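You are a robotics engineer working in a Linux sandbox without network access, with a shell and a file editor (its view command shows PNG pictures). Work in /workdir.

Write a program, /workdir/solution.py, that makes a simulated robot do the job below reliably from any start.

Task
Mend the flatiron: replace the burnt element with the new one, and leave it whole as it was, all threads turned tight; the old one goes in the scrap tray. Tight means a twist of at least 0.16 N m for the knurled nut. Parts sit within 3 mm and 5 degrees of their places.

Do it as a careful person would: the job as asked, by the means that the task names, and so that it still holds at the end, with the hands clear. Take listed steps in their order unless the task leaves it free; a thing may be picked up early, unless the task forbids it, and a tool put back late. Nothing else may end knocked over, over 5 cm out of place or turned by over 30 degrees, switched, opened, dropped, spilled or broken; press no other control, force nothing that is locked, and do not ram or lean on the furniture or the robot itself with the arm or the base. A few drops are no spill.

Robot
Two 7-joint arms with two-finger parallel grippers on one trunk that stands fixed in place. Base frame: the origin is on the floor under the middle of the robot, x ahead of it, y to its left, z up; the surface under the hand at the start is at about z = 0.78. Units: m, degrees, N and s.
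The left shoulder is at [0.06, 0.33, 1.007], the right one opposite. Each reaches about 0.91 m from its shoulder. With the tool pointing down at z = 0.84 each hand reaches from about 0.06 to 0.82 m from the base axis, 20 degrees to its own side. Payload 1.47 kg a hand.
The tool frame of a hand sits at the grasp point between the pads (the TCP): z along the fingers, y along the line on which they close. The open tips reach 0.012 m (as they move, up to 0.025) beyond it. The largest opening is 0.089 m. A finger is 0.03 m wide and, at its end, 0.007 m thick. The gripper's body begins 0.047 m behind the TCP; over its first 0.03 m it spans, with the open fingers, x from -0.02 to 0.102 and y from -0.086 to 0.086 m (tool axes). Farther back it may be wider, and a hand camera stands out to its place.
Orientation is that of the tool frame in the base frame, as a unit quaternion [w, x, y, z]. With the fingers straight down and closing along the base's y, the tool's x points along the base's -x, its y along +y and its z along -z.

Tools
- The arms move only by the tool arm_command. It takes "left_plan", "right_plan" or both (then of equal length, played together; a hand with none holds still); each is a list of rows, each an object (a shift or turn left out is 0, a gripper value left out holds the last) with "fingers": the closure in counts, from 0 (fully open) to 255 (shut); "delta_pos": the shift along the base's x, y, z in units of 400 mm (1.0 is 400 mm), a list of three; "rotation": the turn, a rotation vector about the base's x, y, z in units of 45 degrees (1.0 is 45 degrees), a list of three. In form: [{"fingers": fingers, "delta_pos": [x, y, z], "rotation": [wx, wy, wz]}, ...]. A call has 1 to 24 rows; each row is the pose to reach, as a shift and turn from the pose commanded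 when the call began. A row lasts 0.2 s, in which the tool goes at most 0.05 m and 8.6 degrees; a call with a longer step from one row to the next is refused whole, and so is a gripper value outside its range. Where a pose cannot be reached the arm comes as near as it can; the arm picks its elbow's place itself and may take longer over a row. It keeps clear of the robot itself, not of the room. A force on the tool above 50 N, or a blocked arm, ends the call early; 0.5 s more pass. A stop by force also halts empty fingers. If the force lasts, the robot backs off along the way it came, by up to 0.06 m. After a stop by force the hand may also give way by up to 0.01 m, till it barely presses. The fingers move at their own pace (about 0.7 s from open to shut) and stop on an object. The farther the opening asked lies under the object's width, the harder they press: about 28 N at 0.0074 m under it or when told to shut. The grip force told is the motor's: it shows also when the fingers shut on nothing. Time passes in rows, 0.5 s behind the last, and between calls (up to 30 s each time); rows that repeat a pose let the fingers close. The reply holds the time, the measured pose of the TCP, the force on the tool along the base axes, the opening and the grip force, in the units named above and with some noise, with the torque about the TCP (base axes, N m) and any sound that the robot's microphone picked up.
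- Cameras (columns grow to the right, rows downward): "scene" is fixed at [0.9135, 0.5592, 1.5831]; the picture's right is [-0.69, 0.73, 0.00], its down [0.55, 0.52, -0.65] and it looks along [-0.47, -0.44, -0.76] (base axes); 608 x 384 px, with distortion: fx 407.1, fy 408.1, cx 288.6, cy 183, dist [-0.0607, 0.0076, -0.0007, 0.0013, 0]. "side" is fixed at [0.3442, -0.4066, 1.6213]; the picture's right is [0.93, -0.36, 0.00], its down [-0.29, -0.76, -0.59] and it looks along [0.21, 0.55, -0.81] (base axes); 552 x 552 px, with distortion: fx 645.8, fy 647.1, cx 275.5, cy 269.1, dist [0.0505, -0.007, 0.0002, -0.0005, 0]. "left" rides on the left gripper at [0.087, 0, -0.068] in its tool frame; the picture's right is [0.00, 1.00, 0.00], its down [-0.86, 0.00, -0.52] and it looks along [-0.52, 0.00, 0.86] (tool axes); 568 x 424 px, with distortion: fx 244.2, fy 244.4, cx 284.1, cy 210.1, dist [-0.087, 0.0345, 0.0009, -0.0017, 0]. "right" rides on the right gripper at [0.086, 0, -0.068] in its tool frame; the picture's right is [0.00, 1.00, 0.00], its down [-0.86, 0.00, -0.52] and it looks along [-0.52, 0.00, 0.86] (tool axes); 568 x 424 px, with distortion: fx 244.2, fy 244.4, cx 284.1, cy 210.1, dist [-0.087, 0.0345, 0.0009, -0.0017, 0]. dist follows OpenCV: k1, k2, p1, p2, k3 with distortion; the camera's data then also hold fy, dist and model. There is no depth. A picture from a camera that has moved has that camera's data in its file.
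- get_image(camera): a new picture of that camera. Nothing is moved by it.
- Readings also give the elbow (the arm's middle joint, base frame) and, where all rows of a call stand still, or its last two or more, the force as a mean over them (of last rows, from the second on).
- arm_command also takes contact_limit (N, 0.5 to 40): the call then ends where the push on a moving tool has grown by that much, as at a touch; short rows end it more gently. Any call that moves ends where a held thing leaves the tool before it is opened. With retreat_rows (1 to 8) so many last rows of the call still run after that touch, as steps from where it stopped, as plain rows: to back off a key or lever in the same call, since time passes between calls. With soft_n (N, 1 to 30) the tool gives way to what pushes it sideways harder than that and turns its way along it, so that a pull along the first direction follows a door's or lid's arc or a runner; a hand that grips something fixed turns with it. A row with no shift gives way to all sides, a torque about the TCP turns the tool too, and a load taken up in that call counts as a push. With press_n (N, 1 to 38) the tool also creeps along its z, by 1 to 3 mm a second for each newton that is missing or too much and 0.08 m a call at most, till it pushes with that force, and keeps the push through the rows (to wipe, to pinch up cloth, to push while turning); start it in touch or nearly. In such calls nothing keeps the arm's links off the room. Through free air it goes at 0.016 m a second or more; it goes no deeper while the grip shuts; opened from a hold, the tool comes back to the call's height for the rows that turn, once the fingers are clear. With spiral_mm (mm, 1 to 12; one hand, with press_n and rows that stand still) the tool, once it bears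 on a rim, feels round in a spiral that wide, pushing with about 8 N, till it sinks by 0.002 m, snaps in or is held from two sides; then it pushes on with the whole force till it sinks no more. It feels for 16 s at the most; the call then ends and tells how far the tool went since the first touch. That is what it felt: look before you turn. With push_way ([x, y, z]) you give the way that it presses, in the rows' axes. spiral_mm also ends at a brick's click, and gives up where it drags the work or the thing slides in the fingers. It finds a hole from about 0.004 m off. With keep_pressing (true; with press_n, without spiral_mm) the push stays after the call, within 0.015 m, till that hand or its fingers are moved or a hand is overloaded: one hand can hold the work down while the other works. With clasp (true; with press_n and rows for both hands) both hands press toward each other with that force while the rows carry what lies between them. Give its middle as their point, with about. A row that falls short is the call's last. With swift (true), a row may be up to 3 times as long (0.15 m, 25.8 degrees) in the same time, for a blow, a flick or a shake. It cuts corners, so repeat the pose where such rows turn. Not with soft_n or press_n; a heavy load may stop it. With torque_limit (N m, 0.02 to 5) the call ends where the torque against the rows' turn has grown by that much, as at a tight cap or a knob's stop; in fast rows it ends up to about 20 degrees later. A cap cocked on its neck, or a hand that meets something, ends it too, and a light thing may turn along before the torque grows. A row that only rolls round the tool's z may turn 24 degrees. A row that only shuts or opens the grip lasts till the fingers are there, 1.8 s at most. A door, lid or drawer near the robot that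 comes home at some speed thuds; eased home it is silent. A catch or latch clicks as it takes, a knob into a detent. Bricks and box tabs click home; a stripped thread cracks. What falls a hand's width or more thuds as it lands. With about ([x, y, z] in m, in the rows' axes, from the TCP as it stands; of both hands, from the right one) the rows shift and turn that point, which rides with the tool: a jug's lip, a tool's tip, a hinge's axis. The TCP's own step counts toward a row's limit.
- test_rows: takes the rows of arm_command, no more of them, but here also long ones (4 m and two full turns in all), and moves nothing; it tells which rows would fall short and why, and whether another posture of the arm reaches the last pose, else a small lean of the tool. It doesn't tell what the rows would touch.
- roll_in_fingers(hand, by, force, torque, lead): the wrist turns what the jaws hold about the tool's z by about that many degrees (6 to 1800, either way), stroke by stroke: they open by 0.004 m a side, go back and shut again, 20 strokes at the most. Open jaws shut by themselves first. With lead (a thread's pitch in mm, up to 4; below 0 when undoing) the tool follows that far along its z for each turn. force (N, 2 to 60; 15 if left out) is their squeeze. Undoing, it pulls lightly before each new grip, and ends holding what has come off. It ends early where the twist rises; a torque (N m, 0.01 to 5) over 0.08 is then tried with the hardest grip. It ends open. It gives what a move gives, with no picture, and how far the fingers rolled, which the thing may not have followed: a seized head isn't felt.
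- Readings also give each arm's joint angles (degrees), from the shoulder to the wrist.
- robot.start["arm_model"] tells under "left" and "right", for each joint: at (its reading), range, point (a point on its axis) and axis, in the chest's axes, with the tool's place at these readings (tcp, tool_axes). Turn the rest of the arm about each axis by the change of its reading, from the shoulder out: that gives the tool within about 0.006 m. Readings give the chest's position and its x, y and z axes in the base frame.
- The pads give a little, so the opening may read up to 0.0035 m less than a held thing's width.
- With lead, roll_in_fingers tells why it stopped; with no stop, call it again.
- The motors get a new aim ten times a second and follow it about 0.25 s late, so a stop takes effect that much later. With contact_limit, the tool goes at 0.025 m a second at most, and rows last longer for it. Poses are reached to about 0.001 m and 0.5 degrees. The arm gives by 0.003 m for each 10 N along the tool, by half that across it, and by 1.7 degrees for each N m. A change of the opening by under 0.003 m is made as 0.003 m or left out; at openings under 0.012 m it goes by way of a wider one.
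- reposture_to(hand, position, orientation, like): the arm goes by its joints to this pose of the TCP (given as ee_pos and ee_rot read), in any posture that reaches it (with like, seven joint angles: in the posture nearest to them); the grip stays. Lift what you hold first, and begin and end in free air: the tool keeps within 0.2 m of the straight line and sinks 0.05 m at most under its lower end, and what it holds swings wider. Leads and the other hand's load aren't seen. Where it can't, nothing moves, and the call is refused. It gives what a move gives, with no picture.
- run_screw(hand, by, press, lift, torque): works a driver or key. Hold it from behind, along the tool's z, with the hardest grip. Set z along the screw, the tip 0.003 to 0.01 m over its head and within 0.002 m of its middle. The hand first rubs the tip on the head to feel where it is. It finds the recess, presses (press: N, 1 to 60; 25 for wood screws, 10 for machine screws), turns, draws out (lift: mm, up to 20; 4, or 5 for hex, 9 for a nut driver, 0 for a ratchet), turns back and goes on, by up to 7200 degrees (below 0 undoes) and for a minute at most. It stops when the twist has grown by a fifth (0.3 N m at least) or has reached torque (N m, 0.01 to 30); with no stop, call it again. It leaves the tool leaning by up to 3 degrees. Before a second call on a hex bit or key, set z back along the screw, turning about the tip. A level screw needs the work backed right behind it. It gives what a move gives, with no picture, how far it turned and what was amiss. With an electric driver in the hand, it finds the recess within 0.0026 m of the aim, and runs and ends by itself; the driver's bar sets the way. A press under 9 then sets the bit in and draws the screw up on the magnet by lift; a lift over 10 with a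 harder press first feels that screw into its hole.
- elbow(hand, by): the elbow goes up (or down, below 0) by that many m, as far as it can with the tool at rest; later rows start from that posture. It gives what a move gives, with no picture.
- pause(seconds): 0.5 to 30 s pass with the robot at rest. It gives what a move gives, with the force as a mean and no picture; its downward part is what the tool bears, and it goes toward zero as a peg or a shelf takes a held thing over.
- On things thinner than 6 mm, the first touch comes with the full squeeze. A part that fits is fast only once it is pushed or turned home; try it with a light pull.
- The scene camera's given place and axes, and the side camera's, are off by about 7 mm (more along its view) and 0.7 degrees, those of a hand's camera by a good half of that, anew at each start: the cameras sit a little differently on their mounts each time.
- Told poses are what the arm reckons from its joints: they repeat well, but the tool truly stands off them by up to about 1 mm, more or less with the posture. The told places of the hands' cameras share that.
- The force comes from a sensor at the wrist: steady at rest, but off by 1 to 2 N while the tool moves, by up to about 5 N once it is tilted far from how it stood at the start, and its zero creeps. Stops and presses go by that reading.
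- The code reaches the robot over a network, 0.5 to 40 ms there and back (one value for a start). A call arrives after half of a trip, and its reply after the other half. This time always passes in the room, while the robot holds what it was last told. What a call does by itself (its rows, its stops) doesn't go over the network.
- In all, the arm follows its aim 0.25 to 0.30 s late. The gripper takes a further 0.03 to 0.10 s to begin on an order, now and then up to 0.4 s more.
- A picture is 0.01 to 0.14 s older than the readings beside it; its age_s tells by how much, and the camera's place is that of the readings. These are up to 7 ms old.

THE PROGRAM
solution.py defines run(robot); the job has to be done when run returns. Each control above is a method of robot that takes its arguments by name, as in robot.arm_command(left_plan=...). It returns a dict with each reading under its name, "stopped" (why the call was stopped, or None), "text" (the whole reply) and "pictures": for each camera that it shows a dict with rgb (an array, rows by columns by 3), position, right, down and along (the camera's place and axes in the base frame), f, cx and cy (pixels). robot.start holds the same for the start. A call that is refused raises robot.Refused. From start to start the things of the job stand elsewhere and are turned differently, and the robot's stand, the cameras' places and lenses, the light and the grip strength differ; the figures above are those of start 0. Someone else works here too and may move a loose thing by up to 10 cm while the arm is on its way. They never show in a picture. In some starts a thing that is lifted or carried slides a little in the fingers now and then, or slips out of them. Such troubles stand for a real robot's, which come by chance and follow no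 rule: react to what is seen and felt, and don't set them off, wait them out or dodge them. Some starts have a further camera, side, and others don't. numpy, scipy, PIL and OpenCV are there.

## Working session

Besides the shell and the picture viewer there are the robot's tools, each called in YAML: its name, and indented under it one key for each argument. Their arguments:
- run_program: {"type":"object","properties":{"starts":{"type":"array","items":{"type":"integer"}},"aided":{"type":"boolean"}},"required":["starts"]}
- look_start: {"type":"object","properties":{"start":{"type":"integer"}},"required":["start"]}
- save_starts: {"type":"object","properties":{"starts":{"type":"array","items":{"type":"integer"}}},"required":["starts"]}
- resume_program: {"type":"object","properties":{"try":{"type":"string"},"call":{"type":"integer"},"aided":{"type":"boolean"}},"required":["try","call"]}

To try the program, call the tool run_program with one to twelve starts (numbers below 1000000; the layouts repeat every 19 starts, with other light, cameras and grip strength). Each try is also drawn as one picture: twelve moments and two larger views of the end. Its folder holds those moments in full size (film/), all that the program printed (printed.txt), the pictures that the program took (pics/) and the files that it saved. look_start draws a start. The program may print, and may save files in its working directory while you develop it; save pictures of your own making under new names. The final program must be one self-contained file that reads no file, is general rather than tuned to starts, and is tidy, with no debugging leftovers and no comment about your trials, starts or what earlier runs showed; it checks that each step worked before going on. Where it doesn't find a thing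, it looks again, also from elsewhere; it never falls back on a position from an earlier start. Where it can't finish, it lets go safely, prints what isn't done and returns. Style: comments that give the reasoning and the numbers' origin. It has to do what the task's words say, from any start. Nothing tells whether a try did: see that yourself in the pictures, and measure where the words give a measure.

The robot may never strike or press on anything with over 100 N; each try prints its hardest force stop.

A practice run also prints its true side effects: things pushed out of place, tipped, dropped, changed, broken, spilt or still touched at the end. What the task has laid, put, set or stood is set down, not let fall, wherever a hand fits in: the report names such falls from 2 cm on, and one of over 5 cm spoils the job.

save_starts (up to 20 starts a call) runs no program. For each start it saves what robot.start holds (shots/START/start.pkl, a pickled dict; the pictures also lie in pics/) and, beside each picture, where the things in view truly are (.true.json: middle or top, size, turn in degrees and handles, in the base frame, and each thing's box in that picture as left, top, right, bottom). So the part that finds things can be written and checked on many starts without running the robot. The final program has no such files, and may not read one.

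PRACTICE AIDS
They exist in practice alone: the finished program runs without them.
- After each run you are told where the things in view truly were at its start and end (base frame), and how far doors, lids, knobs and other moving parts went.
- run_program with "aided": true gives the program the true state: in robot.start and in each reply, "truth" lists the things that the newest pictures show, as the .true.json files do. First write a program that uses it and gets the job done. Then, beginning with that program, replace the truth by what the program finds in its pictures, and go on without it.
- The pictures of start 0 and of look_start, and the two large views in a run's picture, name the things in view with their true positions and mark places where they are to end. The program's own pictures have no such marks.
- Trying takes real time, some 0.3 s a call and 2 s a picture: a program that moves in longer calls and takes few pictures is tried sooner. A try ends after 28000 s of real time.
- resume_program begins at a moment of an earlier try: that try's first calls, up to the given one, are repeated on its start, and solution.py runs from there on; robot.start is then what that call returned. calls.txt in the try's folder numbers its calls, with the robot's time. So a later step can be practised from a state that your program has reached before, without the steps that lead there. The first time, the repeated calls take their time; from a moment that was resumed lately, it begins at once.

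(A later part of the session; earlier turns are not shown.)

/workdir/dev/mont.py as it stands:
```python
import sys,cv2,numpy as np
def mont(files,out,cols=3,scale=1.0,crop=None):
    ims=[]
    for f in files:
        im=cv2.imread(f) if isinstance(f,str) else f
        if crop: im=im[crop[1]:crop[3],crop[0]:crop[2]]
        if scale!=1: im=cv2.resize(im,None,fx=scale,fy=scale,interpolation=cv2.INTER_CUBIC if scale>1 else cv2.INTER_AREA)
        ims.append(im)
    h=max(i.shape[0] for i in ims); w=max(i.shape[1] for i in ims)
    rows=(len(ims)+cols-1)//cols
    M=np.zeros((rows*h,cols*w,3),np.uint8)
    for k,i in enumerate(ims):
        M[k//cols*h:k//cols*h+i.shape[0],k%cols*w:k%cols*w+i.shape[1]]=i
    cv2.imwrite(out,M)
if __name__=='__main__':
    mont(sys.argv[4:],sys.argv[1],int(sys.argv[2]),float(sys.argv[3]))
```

View /workdir/v/a.png

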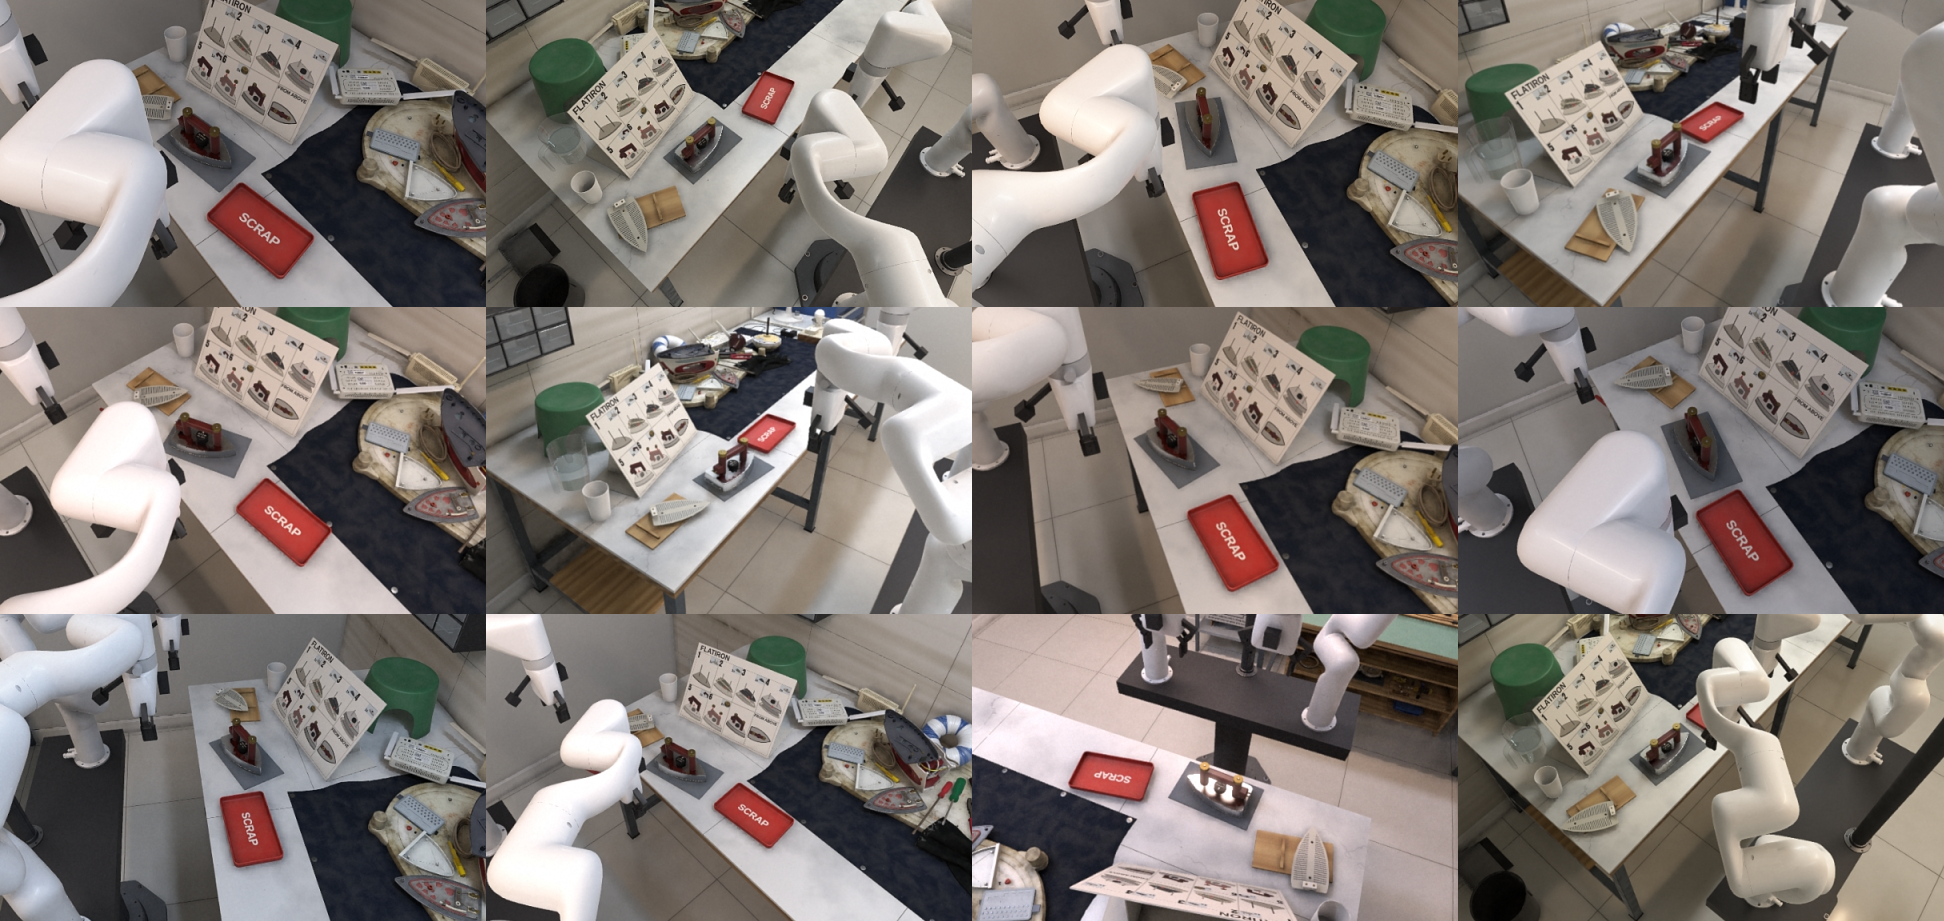

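View /workdir/v/b.png

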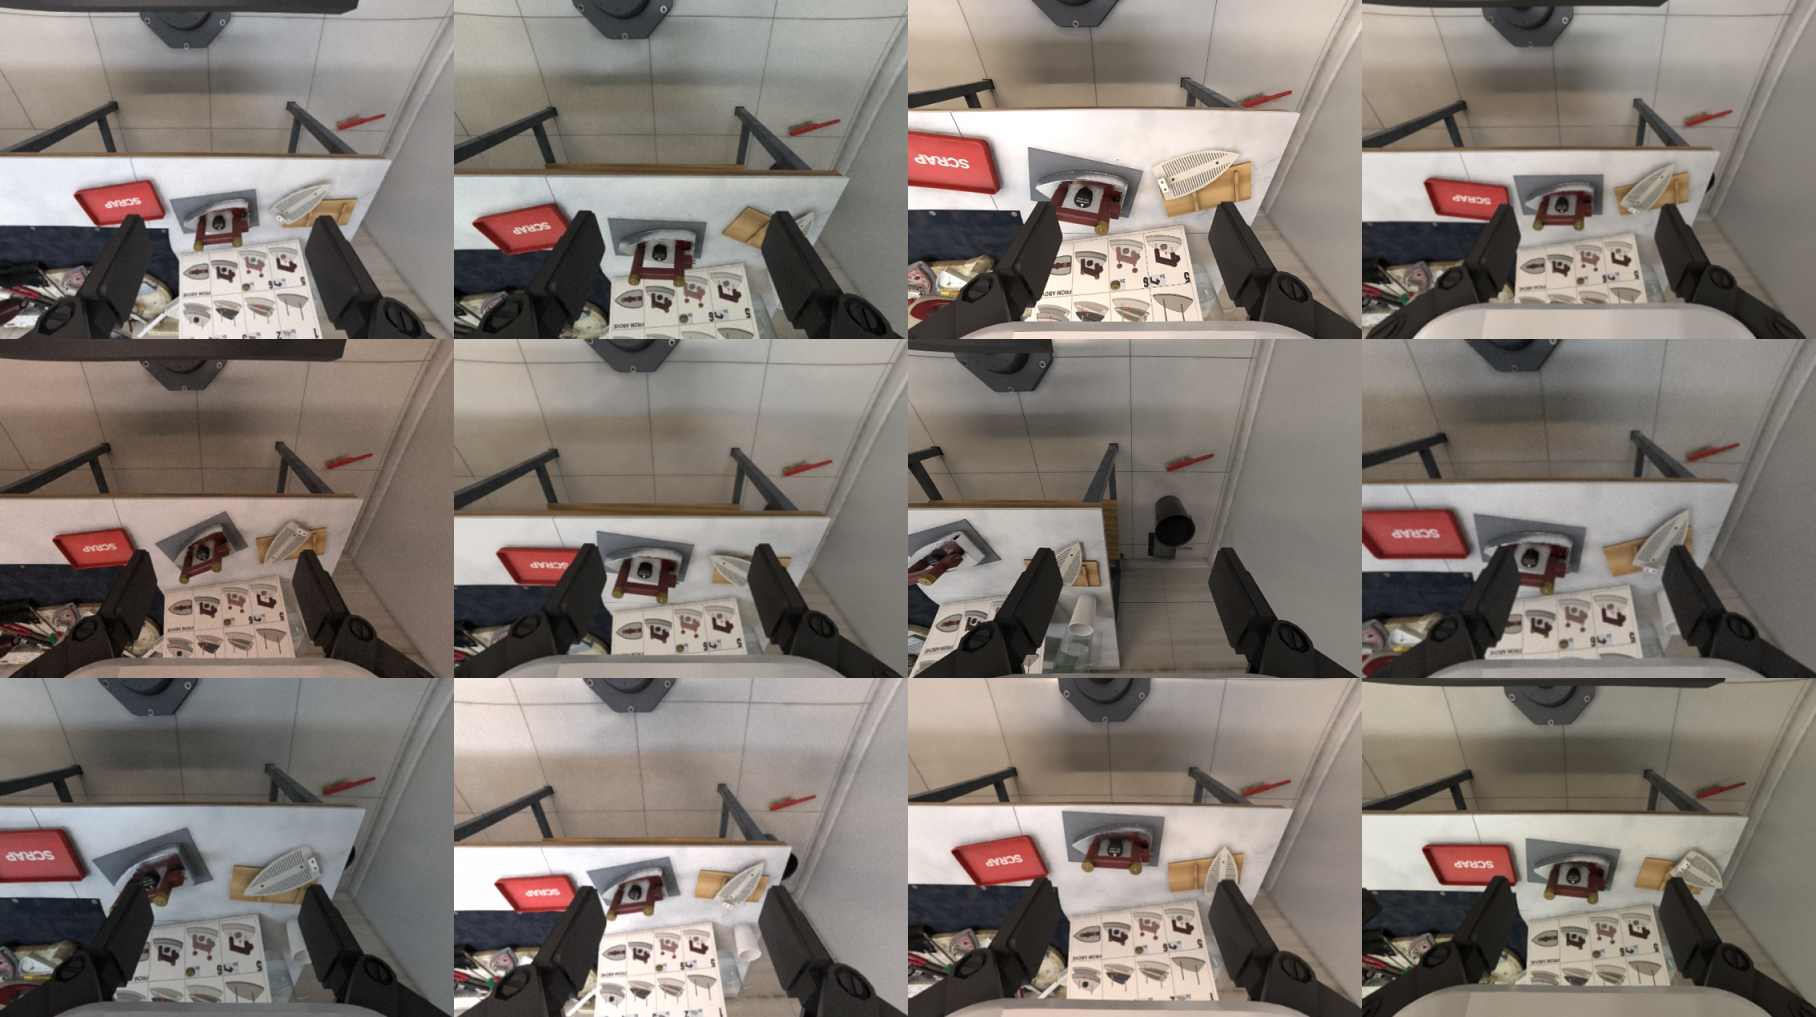

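View /workdir/v/c.png

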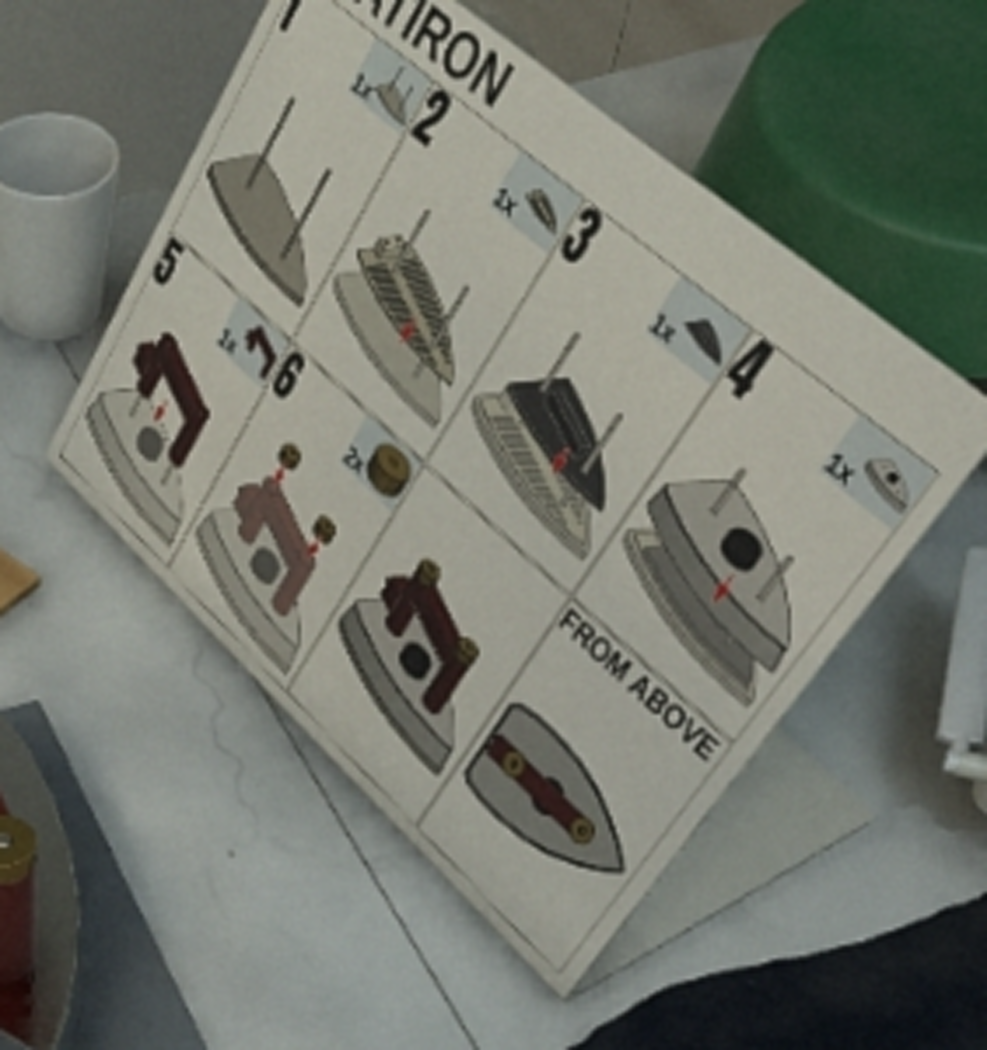

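```bash
cd /workdir; cat > dev/lib0.py <<'E'
import numpy as np, cv2, pickle, json
from scipy.spatial.transform import Rotation as Rot

def quat_R(q): return Rot.from_quat([q[1],q[2],q[3],q[0]]).as_matrix()
def Rz(d): return Rot.from_euler('z',d,degrees=True).as_matrix()
def Ry(d): return Rot.from_euler('y',d,degrees=True).as_matrix()
def Rx(d): return Rot.from_euler('x',d,degrees=True).as_matrix()
DOWN=np.diag([-1.,1,-1])
def down(yaw=0,pitch=0,roll=0): return Rz(yaw)@Ry(pitch)@Rx(roll)@DOWN
def counts(w): return float(np.clip(255*(1-w/0.089),0,255))
class Arm:
    def __init__(s,robot,hand):
        s.robot=robot; s.hand=hand; s.take(robot.start); s.sync()
    def take(s,r):
        s.r=r; h=s.hand
        s.pos=np.array(r[h+'_ee_pos']); s.R=quat_R(r[h+'_ee_rot']); s.force=np.array(r[h+'_force']); s.tq=np.array(r[h+'_ft_torque'])
        s.opening=r[h+'_opening']; s.grip=r[h+'_grasp_force']; s.q=np.array(r[h+'_joint angles'])
        return r
    def sync(s): s.cp=s.pos.copy(); s.cR=s.R.copy()
    def show(s,tag=''):
        e=Rot.from_matrix(s.R@DOWN).as_euler('ZYX',degrees=True)
        print(tag,'t',s.r['time_s'],'pos',s.pos,'ypr',e.round(1),'F',s.force,'T',s.tq,'open',s.opening,s.grip,'q',s.q,'stop',s.r['stopped'],flush=True)
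    def move(s,p=None,R=None,fingers=None,step=0.045,astep=8,hold=0,**kw):
        p=s.cp if p is None else np.array(p,float); R=s.cR if R is None else R
        while True:
            d=p-s.cp; w=Rot.from_matrix(R@s.cR.T).as_rotvec(degrees=True)
            n=max(1,int(np.ceil(max(np.linalg.norm(d)/step,np.linalg.norm(w)/astep))))
            m=min(n,24-hold)
            rows=[{'delta_pos':list(d*(i+1)/n/0.4),'rotation':list(w*(i+1)/n/45)} for i in range(m)]
            if m==n: rows+= [dict(rows[-1]) for _ in range(hold)]
            if fingers is not None:
                for r in rows: r['fingers']=fingers
            r=s.take(s.robot.arm_command(**{s.hand+'_plan':rows},**kw))
            if r['stopped'] or 'press_n' in kw or 'soft_n' in kw: s.sync(); return r
            s.cp=s.cp+d*m/n; s.cR=Rot.from_rotvec(w*m/n,degrees=True).as_matrix()@s.cR
            if m==n: return r
    def snap(s,name=None):
        r=s.robot.get_image(camera=s.hand)
        p=r['pictures'][s.hand]
        if name:
            pickle.dump({'pic':p,'pos':s.pos,'R':s.R,'truth':r.get('truth'),'opening':s.opening},open(name+'.pkl','wb'))
            cv2.imwrite(name+'.png',p['rgb'][...,::-1])
        return p
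CAM=np.array([0.087,0,-0.068]); CAMDIR=np.array([-0.518,0,0.855])
def aim(target,dist,R):
    return np.array(target)-R@(CAM+CAMDIR*dist)
def thing(truth,name):
    if isinstance(truth,dict): truth=truth['things']
    return [t for t in truth if t['name']==name]
E
cat > dev/e1.py <<'E'
def run(robot):
    print(robot.start['truth'])
    T=robot.start['truth']
    L=Arm(robot,'left'); Rr=Arm(robot,'right')
    iron=np.array(thing(T,'flatiron base')[0]['centre']); el=np.array(thing(T,'new element')[0]['centre'])
    r=Rr.move([0.3,-0.3,1.1]); print(r['text'], list(r['pictures']), r.keys())
    for i,(tg,d,R) in enumerate([(iron,0.3,down(0,31)),(iron,0.22,down(0,0)),(iron,0.22,down(-60,0)),(iron,0.2,down(-90,0)),(iron,0.2,down(0,-20)),([0.75,0.2,0.9],0.3,down(0,-20)),
        (el,0.2,down(0,31)),(el,0.17,down(0,0)),(el,0.17,down(60,0)),(el,0.17,down(-60,0)),([0.55,0.2,0.78],0.55,down(0,31))]):
        p=aim(tg,d,R)
        L.move([L.cp[0],L.cp[1],max(L.cp[2],1.02)]); L.move([p[0],p[1],max(p[2],1.02)],R); L.move(p,R); L.show(str(i)); L.snap('s%02d'%i)
    for c in [0,50,100,150,200,230,255]:
        r=L.move(fingers=c); L.show('c%d'%c)
        L.snap('f%03d'%c)
    print(r['text'])
E
cat dev/lib0.py dev/e1.py > solution.py
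```

```text
(no output)
```

run_program:
  starts: [0]
  aided: true

```text
start 0: the program ran to its end; ended at 56 s after 59 calls; force stops 0; side effects: none; picture: runs/002_start0/film.png
truly, at the start (base frame, m): flatiron base middle [0.539, 0.17, 0.843], turned -91.0 degrees; new element middle [0.489, 0.404, 0.8], turned 176.0 degrees; chrome hood middle [0.539, 0.17, 0.812], turned -91.0 degrees; red flatiron handle middle [0.54, 0.189, 0.853], turned -91.0 degrees; knurled nut middle [0.54, 0.23, 0.894], turned -91.0 degrees; knurled nut middle [0.538, 0.13, 0.894], turned -91.0 degrees; scrap top [0.537, -0.113, 0.784], turned -91.0 degrees; element rest middle [0.553, 0.438, 0.788], turned -65.0 degrees; scrap tray middle [0.537, -0.113, 0.791], turned -91.0 degrees; grey silicone mat middle [0.539, 0.17, 0.782], turned -91.0 degrees
truly, at the end (base frame, m): flatiron base middle [0.539, 0.17, 0.843], turned -91.0 degrees; new element middle [0.489, 0.404, 0.8], turned 176.0 degrees; chrome hood middle [0.539, 0.17, 0.812], turned -91.0 degrees; red flatiron handle middle [0.54, 0.189, 0.853], turned -91.0 degrees; knurled nut middle [0.54, 0.23, 0.894], turned -91.0 degrees; knurled nut middle [0.538, 0.13, 0.894], turned -91.0 degrees; scrap top [0.537, -0.113, 0.784], turned -91.0 degrees; grey silicone mat middle [0.539, 0.17, 0.782], turned -91.0 degrees; flatiron leaflet middle [0.82, 0.267, 0.913], turned -78.0 degrees; element rest middle [0.553, 0.438, 0.788], turned -65.0 degrees; scrap tray middle [0.537, -0.113, 0.791], turned -91.0 degrees
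.8   83.2  110.7  175.3] stop None
9 t 45.0 pos [0.4766 0.419  0.8807] ypr [-59.9  -2.4   0. ] F [ 0.  -0.1  0.2] T [0. 0. 0.] open 0.0887 0.1 q [-112.9  -76.6   75.7  127.9   72.7   94.    57.3] stop None
10 t 49.2 pos [0.5432 0.2804 1.1633] ypr [-20.8  18.7  -3.6] F [ 0.1 -0.3  0.3] T [ 0.02 -0.01 -0.01] open 0.0887 0.1 q [-154.5  -51.6   80.2   26.7   67.8  145.6  143.3] stop None
c0 t 50.0 pos [0.5432 0.2804 1.1632] ypr [-20.8  18.7  -3.6] F [-0.1 -0.4  0.1] T [ 0.04 -0.03 -0.02] open 0.0887 0.0 q [-154.5  -51.6   80.2   26.7   67.8  145.6  143.3] stop None
c50 t 51.0 pos [0.5432 0.2804 1.1632] ypr [-20.8  18.7  -3.6] F [ 0.1 -0.1  0.1] T [-0.01  0.    0.  ] open 0.0719 0.1 q [-154.5  -51.6   80.2   26.7   67.8  145.6  143.3] stop None
c100 t 52.2 pos [0.5432 0.2804 1.1632] ypr [-20.8  18.7  -3.6] F [ 0.  -0.2  0. ] T [0.01 0.   0.  ] open 0.0539 0.1 q [-154.5  -51.6   80.2   26.7   67.8  145.6  143.3] stop None
c150 t 53.3 pos [0.5432 0.2804 1.1632] ypr [-20.8  18.7  -3.6] F [ 0.1 -0.2  0.1] T [ 0.01  0.   -0.01] open 0.0369 0.0 q [-154.5  -51.6   80.2   26.7   67.8  145.6  143.3] stop None
c200 t 54.3 pos [0.5432 0.2804 1.1632] ypr [-20.8  18.7  -3.6] F [ 0.1 -0.3  0.1] T [ 0.03  0.01 -0.01] open 0.0189 0.1 q [-154.5  -51.6   80.2   26.7   67.8  145.6  143.3] stop None
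c230 t 55.3 pos [0.5432 0.2804 1.1632] ypr [-20.8  18.7  -3.6] F [ 0.  -0.1  0.2] T [ 0.   -0.01  0.  ] open 0.0081 0.1 q [-154.5  -51.6   80.2   26.7   67.8  145.6  143.3] stop None
c255 t 56.4 pos [0.5432 0.2804 1.1632] ypr [-20.8  18.7  -3.6] F [ 0.2 -0.4 -0.3] T [ 0.05  0.03 -0.01] open 0.0 22.8 q [-154.5  -51.6   80.2   26.7   67.8  145.6  143.3] stop None
time_s: 56.4
left_ee_pos: [0.5432, 0.2804, 1.1632]
left_ee_rot: [-0.165, 0.173, 0.971, -0.001]
left_force: [0.2, -0.4, -0.3]
left_mean force: [0.05, -0.25, 0.03]
left_ft_torque: [0.05, 0.03, -0.01]
left_opening: 0.0
left_grasp_force: 22.8
left_joint angles: [-154.5, -51.6, 80.2, 26.7, 67.8, 145.6, 143.3]
left_elbow: [0.285, 0.28, 1.1962]
right_ee_pos: [0.3001, -0.2998, 1.0995]
right_ee_rot: [0.0, 0.001, 1.0, 0.002]
right_force: [0.2, 0.1, -0.4]
right_mean force: [0.15, 0.13, -0.35]
right_ft_torque: [-0.02, 0.03, 0.01]
right_opening: 0.0887
right_grasp_force: 0.1
right_joint angles: [27.4, -46.9, -11.7, 132.1, -8.4, 94.1, -161.2]
right_elbow: [-0.094, -0.422, 1.2451]
left joints allow a turn about the tool's z of: [330.0, -30.0]
chest position: [0.0, 0.0001, 1.0069]
chest axes: [[1.0, 0.0, 0.0], [0.0, 1.0, 0.0], [0.0, 0.0, 1.0]]
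```

```bash
cd /workdir; ls . runs/002_start0 runs/002_start0/*/ | head -120; cat runs/002_start0/printed.txt | cut -c1-700 | head -50; cat runs/002_start0/calls.txt | cut -c1-200| head -20
```

```text
.:
dev
pics
runs
shots
solution.py
start0
v

runs/002_start0:
calls.txt
f000.pkl
f000.png
f050.pkl
f050.png
f100.pkl
f100.png
f150.pkl
f150.png
f200.pkl
f200.png
f230.pkl
f230.png
f255.pkl
f255.png
film
film.png
pics
printed.txt
s00.pkl
s00.png
s01.pkl
s01.png
s02.pkl
s02.png
s03.pkl
s03.png
s04.pkl
s04.png
s05.pkl
s05.png
s06.pkl
s06.png
s07.pkl
s07.png
s08.pkl
s08.png
s09.pkl
s09.png
s10.pkl
s10.png
solution.py

runs/002_start0/film/:
00_0s.png
01_5s.png
02_10s.png
03_16s.png
04_22s.png
05_28s.png
06_33s.png
07_38s.png
08_44s.png
09_49s.png
10_54s.png
11_56s.png

runs/002_start0/pics/:
000_left.json
000_left.png
000_right.json
000_right.png
000_scene.json
000_scene.png
000_side.json
000_side.png
006_left.json
006_left.png
010_left.json
010_left.png
015_left.json
015_left.png
020_left.json
020_left.png
025_left.json
025_left.png
029_left.json
029_left.png
034_left.json
034_left.png
039_left.json
039_left.png
044_left.json
044_left.png
049_left.json
049_left.png
054_left.json
054_left.png
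056_left.json
056_left.png
058_left.json
058_left.png
060_left.json
060_left.png
062_left.json
062_left.png
065_left.json
065_left.png
067_left.json
067_left.png
069_left.json
069_left.png
[{'name': 'flatiron base', 'centre': [0.539, 0.17, 0.843], 'size': [0.199, 0.108, 0.118], 'yaw': -91.0, 'tilt': 0, 'foot_top_z': [0.784, 0.902]}, {'name': 'new element', 'centre': [0.489, 0.404, 0.8], 'size': [0.183, 0.094, 0.016], 'yaw': 176.0, 'tilt': 8, 'foot_top_z': [0.777, 0.822]}, {'name': 'chrome hood', 'centre': [0.539, 0.17, 0.812], 'size': [0.198, 0.107, 0.04], 'yaw': -91.0, 'tilt': 0, 'foot_top_z': [0.792, 0.832]}, {'name': 'red flatiron handle', 'centre': [0.54, 0.189, 0.853], 'size': [0.145, 0.026, 0.07], 'yaw': -91.0, 'tilt': 0, 'foot_top_z': [0.818, 0.888]}, {'name': 'knurled nut', 'centre': [0.54, 0.23, 0.894], 'size': [0.026, 0.025, 0.012], 'yaw': -91.0, 'tilt': 0, 'foot_top
time_s: 1.8
left_ee_pos: [0.4189, 0.3622, 1.0894]
left_ee_rot: [-0.002, 0.001, 1.0, -0.001]
left_force: [0.0, -0.2, 0.6]
left_ft_torque: [0.03, 0.0, 0.0]
left_opening: 0.0887
left_grasp_force: 0.0
left_joint angles: [-52.1, -29.4, 35.1, 118.4, 16.5, 86.6, 158.3]
left_elbow: [0.0188, 0.2278, 1.283]
right_ee_pos: [0.2997, -0.3004, 1.0993]
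right_ee_rot: [0.0, 0.001, 1.0, 0.003]
right_force: [0.2, 0.1, -0.1]
right_ft_torque: [-0.02, 0.04, 0.0]
right_opening: 0.0887
right_grasp_force: 0.0
right_joint angles: [27.3, -47.1, -11.8, 132.2, -8.3, 94.1, -161.3]
right_elbow: [-0.0951, -0.4219, 1.2441]
right joints allow a turn about the tool's z of: [360.0, -110.0]
chest position: [0.0001, 0.0001, 1.0069]
chest axes: [[1.0, -0.0001, -0.0001], [0.0001, 1.0, 0.0], [0.0001, 0.0, 1.0]] [] dict_keys(['stopped', 'text', 'time_s', 'left_ee_pos', 'left_ee_rot', 'left_force', 'left_ft_torque', 'left_opening', 'left_grasp_force', 'left_joint angles', 'left_elbow', 'right_ee_pos', 'right_ee_rot', 'right_force', 'right_ft_torque', 'right_opening', 'right_grasp_force', 'right_joint angles', 'right_elbow', "right joints allow a turn about the tool's z of", 'chest position', 'chest axes', 'truth', 'pictures'])
0 t 5.9 pos [0.5658 0.1839 1.0435] ypr [ 0.2 28.9  0.2] F [ 0.1 -0.4  0.2] T [ 0.04 -0.02 -0.02] open 0.0887 0.1 q [-148.1  -61.4   93.9   31.7   68.9  140.9  176.2] stop None
1 t 9.2 pos [0.5004 0.1843 0.9665] ypr [-0.1 -2.4  0.2] F [-0.1 -0.3  0.1] T [0.05 0.   0.  ] open 0.0887 0.1 q [-90.9 -79.3  65.5 113.9  70.5 105.1 149.9] stop None
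2 t 13.3 pos [0.5135 0.2077 0.9663] ypr [-59.8  -2.2  -0.1] F [-0.1  0.2  0.2] T [-0.02 -0.02  0.01] open 0.0887 0.1 q [-92.4 -68.1  71.2 112.6  64.6  97.8  90. ] stop None
3 t 16.7 pos [0.5269 0.2007 0.9493] ypr [-90.2  -2.3  -0.2] F [-0.4  0.4  0.3] T [-0.04 -0.06  0.01] open 0.0887 0.2 q [-93.5 -63.3  77.  110.6  62.6  92.9  62.4] stop None
4 t 21.6 pos [0.4761 0.1836 0.9374] ypr [  0.1 -22.3  -0.1] F [-0.2 -0.3  0.3] T [0.06 0.02 0.02] open 0.0887 0.0 q [-71.8 -92.9  65.7 138.7  85.   89.  149.3] stop None
5 t 24.9 pos [0.6093 0.214  1.0573] ypr [ -0.1 -22.1   0.1] F [-0.3  0.2 -0.1] T [-0.01 -0.02 -0.01] open 0.0887 0.0 q [-100.5  -73.9   63.2  103.9   78.1   91.6  149.6] stop None
6 t 29.1 pos [0.5161 0.4186 0.8999] ypr [-0.  28.7 -0.1] F [ 0.   0.  -0.1] T [-0.01 -0.01  0.01] open 0.0887 0.1 q [-136.1  -72.6   87.2   87.7   51.3  113.2  130.3] stop None
7 t 33.4 pos [0.4763 0.4178 0.8807] ypr [-0.1 -2.2  0.2] F [-0.5 -0.4  0.2] T [ 0.05 -0.07  0.  ] open 0.0887 0.0 q [-109.8  -74.5   76.4  129.6   71.3   89.   118.6] stop None
8 t 38.4 pos [0.4768 0.4174 0.8809] ypr [59.7 -2.3  0.1] F [ 0.  -0.4  0.2] T [ 0.05 -0.01  0.  ] open 0.0887 0.0 q [-117.1  -98.8   67.6  127.8   83.2  110.7  175.3] stop None
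9 t 45.0 pos [0.4766 0.419  0.8807] ypr [-59.9  -2.4   0. ] F [ 0.  -0.1  0.2] T [0. 0. 0.] open 0.0887 0.1 q [-112.9  -76.6   75.7  127.9   72.7   94.    57.3] stop None
10 t 49.2 pos [0.5432 0.2804 1.1633] ypr [-20.8  18.7  -3.6] F [ 0.1 -0.3  0.3] T [ 0.02 -0.01 -0.01] open 0.0887 0.1 q [-154.5  -51.6   80.2   26.7   67.8  145.6  143.3] stop None
c0 t 50.0 pos [0.5432 0.2804 1.1632] ypr [-20.8  18.7  -3.6] F [-0.1 -0.4  0.1] T [ 0.04 -0.03 -0.02] open 0.0887 0.0 q [-154.5  -51.6   80.2   26.7   67.8  145.6  143.3] stop None
c50 t 51.0 pos [0.5432 0.2804 1.1632] ypr [-20.8  18.7  -3.6] F [ 0.1 -0.1  0.1] T [-0.01  0.    0.  ] open 0.0719 0.1 q [-154.5  -51.6   80.2   26.7   67.8  145.6  143.3] stop None
c100 t 52.2 pos [0.5432 0.2804 1.1632] ypr [-20.8  18.7  -3.6] F [ 0.  -0.2  0. ] T [0.01 0.   0.  ] open 0.0539 0.1 q [-154.5  -51.6   80.2   26.7   67.8  145.6  143.3] stop None
c150 t 53.3 pos [0.5432 0.2804 1.1632] ypr [-20.8  18.7  -3.6] F [ 0.1 -0.2  0.1] T [ 0.01  0.   -0.01] open 0.0369 0.0 q [-154.5  -51.6   80.2   26.7   67.8  145.6  143.3] stop None
c200 t 54.3 pos [0.5432 0.2804 1.1632] ypr [-20.8  18.7  -3.6] F [ 0.1 -0.3  0.1] T [ 0.03  0.01 -0.01] open 0.0189 0.1 q [-154.5  -51.6   80.2   26.7   67.8  145.6  143.3] stop None
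c230 t 55.3 pos [0.5432 0.2804 1.1632] ypr [-20.8  18.7  -3.6] F [ 0.  -0.1  0.2] T [ 0.   -0.01  0.  ] open 0.0081 0.1 q [-154.5  -51.6   80.2   26.7   67.8  145.6  143.3] stop None
c255 t 56.4 pos [0.5432 0.2804 1.1632] ypr [-20.8  18.7  -3.6] F [ 0.2 -0.4 -0.3] T [ 0.05  0.03 -0.01] open 0.0 22.8 q [-154.5  -51.6   80.2   26.7   67.8  145.6  143.3] stop None
time_s: 56.4
left_ee_pos: [0.5432, 0.2804, 1.1632]
left_ee_rot: [-0.165, 0.173, 0.971, -0.001]
left_force: [0.2, -0.4, -0.3]
left_mean force: [0.05, -0.25, 0.03]
left_ft_torque: [0.05, 0.03, -0.01]
left_opening: 0.0
left_grasp_force: 22.8
left_joint angles: [-154.5, -51.6, 80.2, 26.7, 67.8, 145.6, 143.3]
left_elbow: [0.285, 0.28, 1.1962]
right_ee_pos: [0.3001, -0.2998, 1.0995]
1 1.8 s arm_command
2 2.6 s arm_command
3 5.2 s arm_command
4 5.9 s arm_command
5 6.0 s get_image
6 6.8 s arm_command
7 8.2 s arm_command
8 9.2 s arm_command
9 9.2 s get_image
10 10.2 s arm_command
11 12.3 s arm_command
12 13.3 s arm_command
13 13.3 s get_image
14 14.3 s arm_command
15 15.7 s arm_command
16 16.7 s arm_command
17 16.7 s get_image
18 17.7 s arm_command
19 20.7 s arm_command
20 21.6 s arm_command
```

View /workdir/runs/002_start0/film.png

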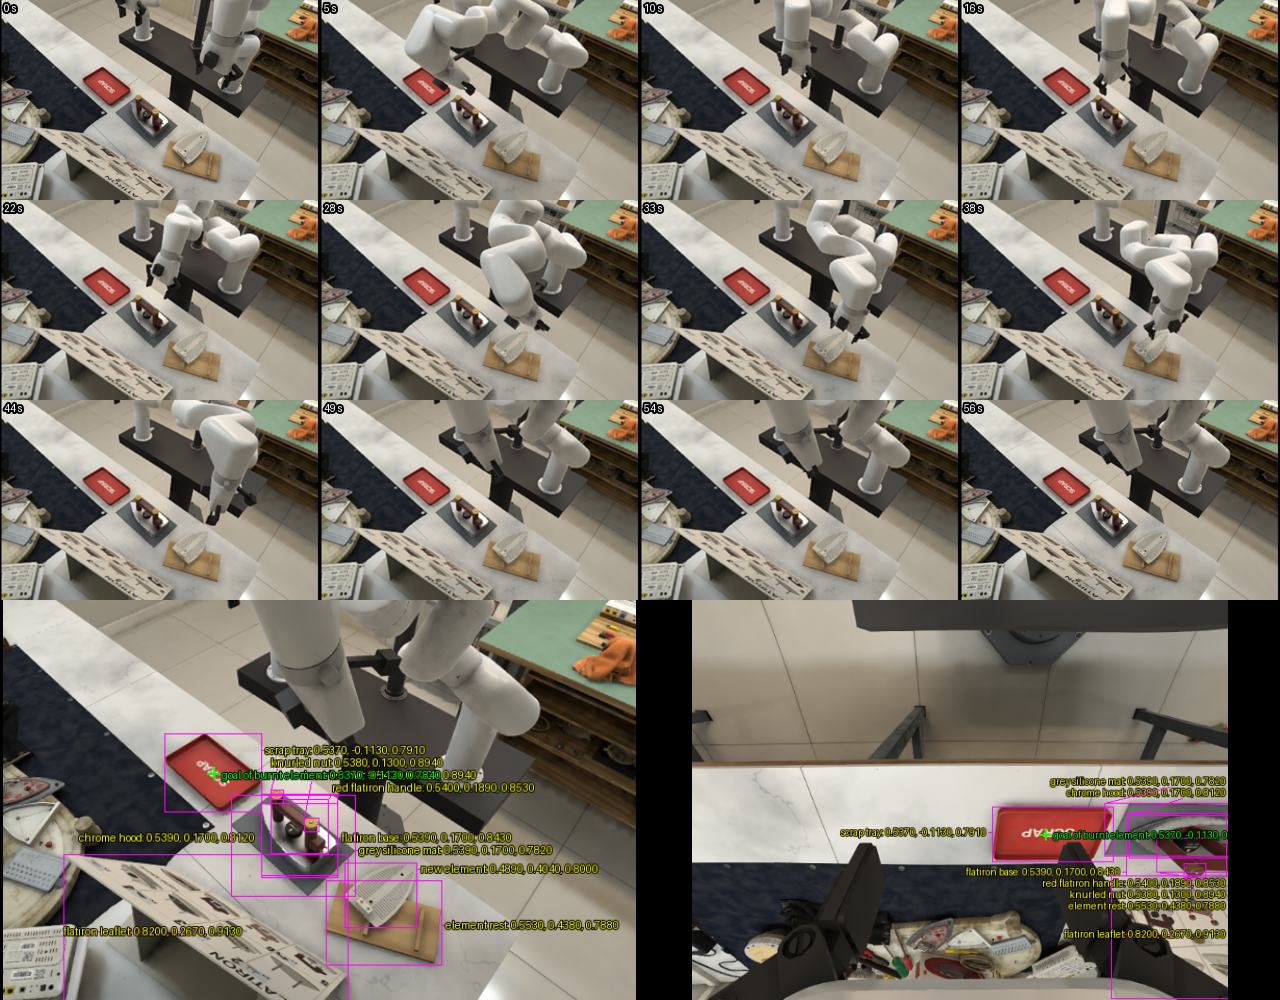

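```bash
cd /workdir; R=runs/002_start0; python3 dev/mont.py v/a.png 2 1.7 $R/s00.png $R/s01.png $R/s02.png $R/s03.png; python3 dev/mont.py v/b.png 2 1.7 $R/s04.png $R/s05.png $R/s10.png $R/f200.png;  python3 dev/mont.py v/c.png 2 1.7 $R/s06.png $R/s07.png $R/s08.png $R/s09.png
```

```text
(no output)
```

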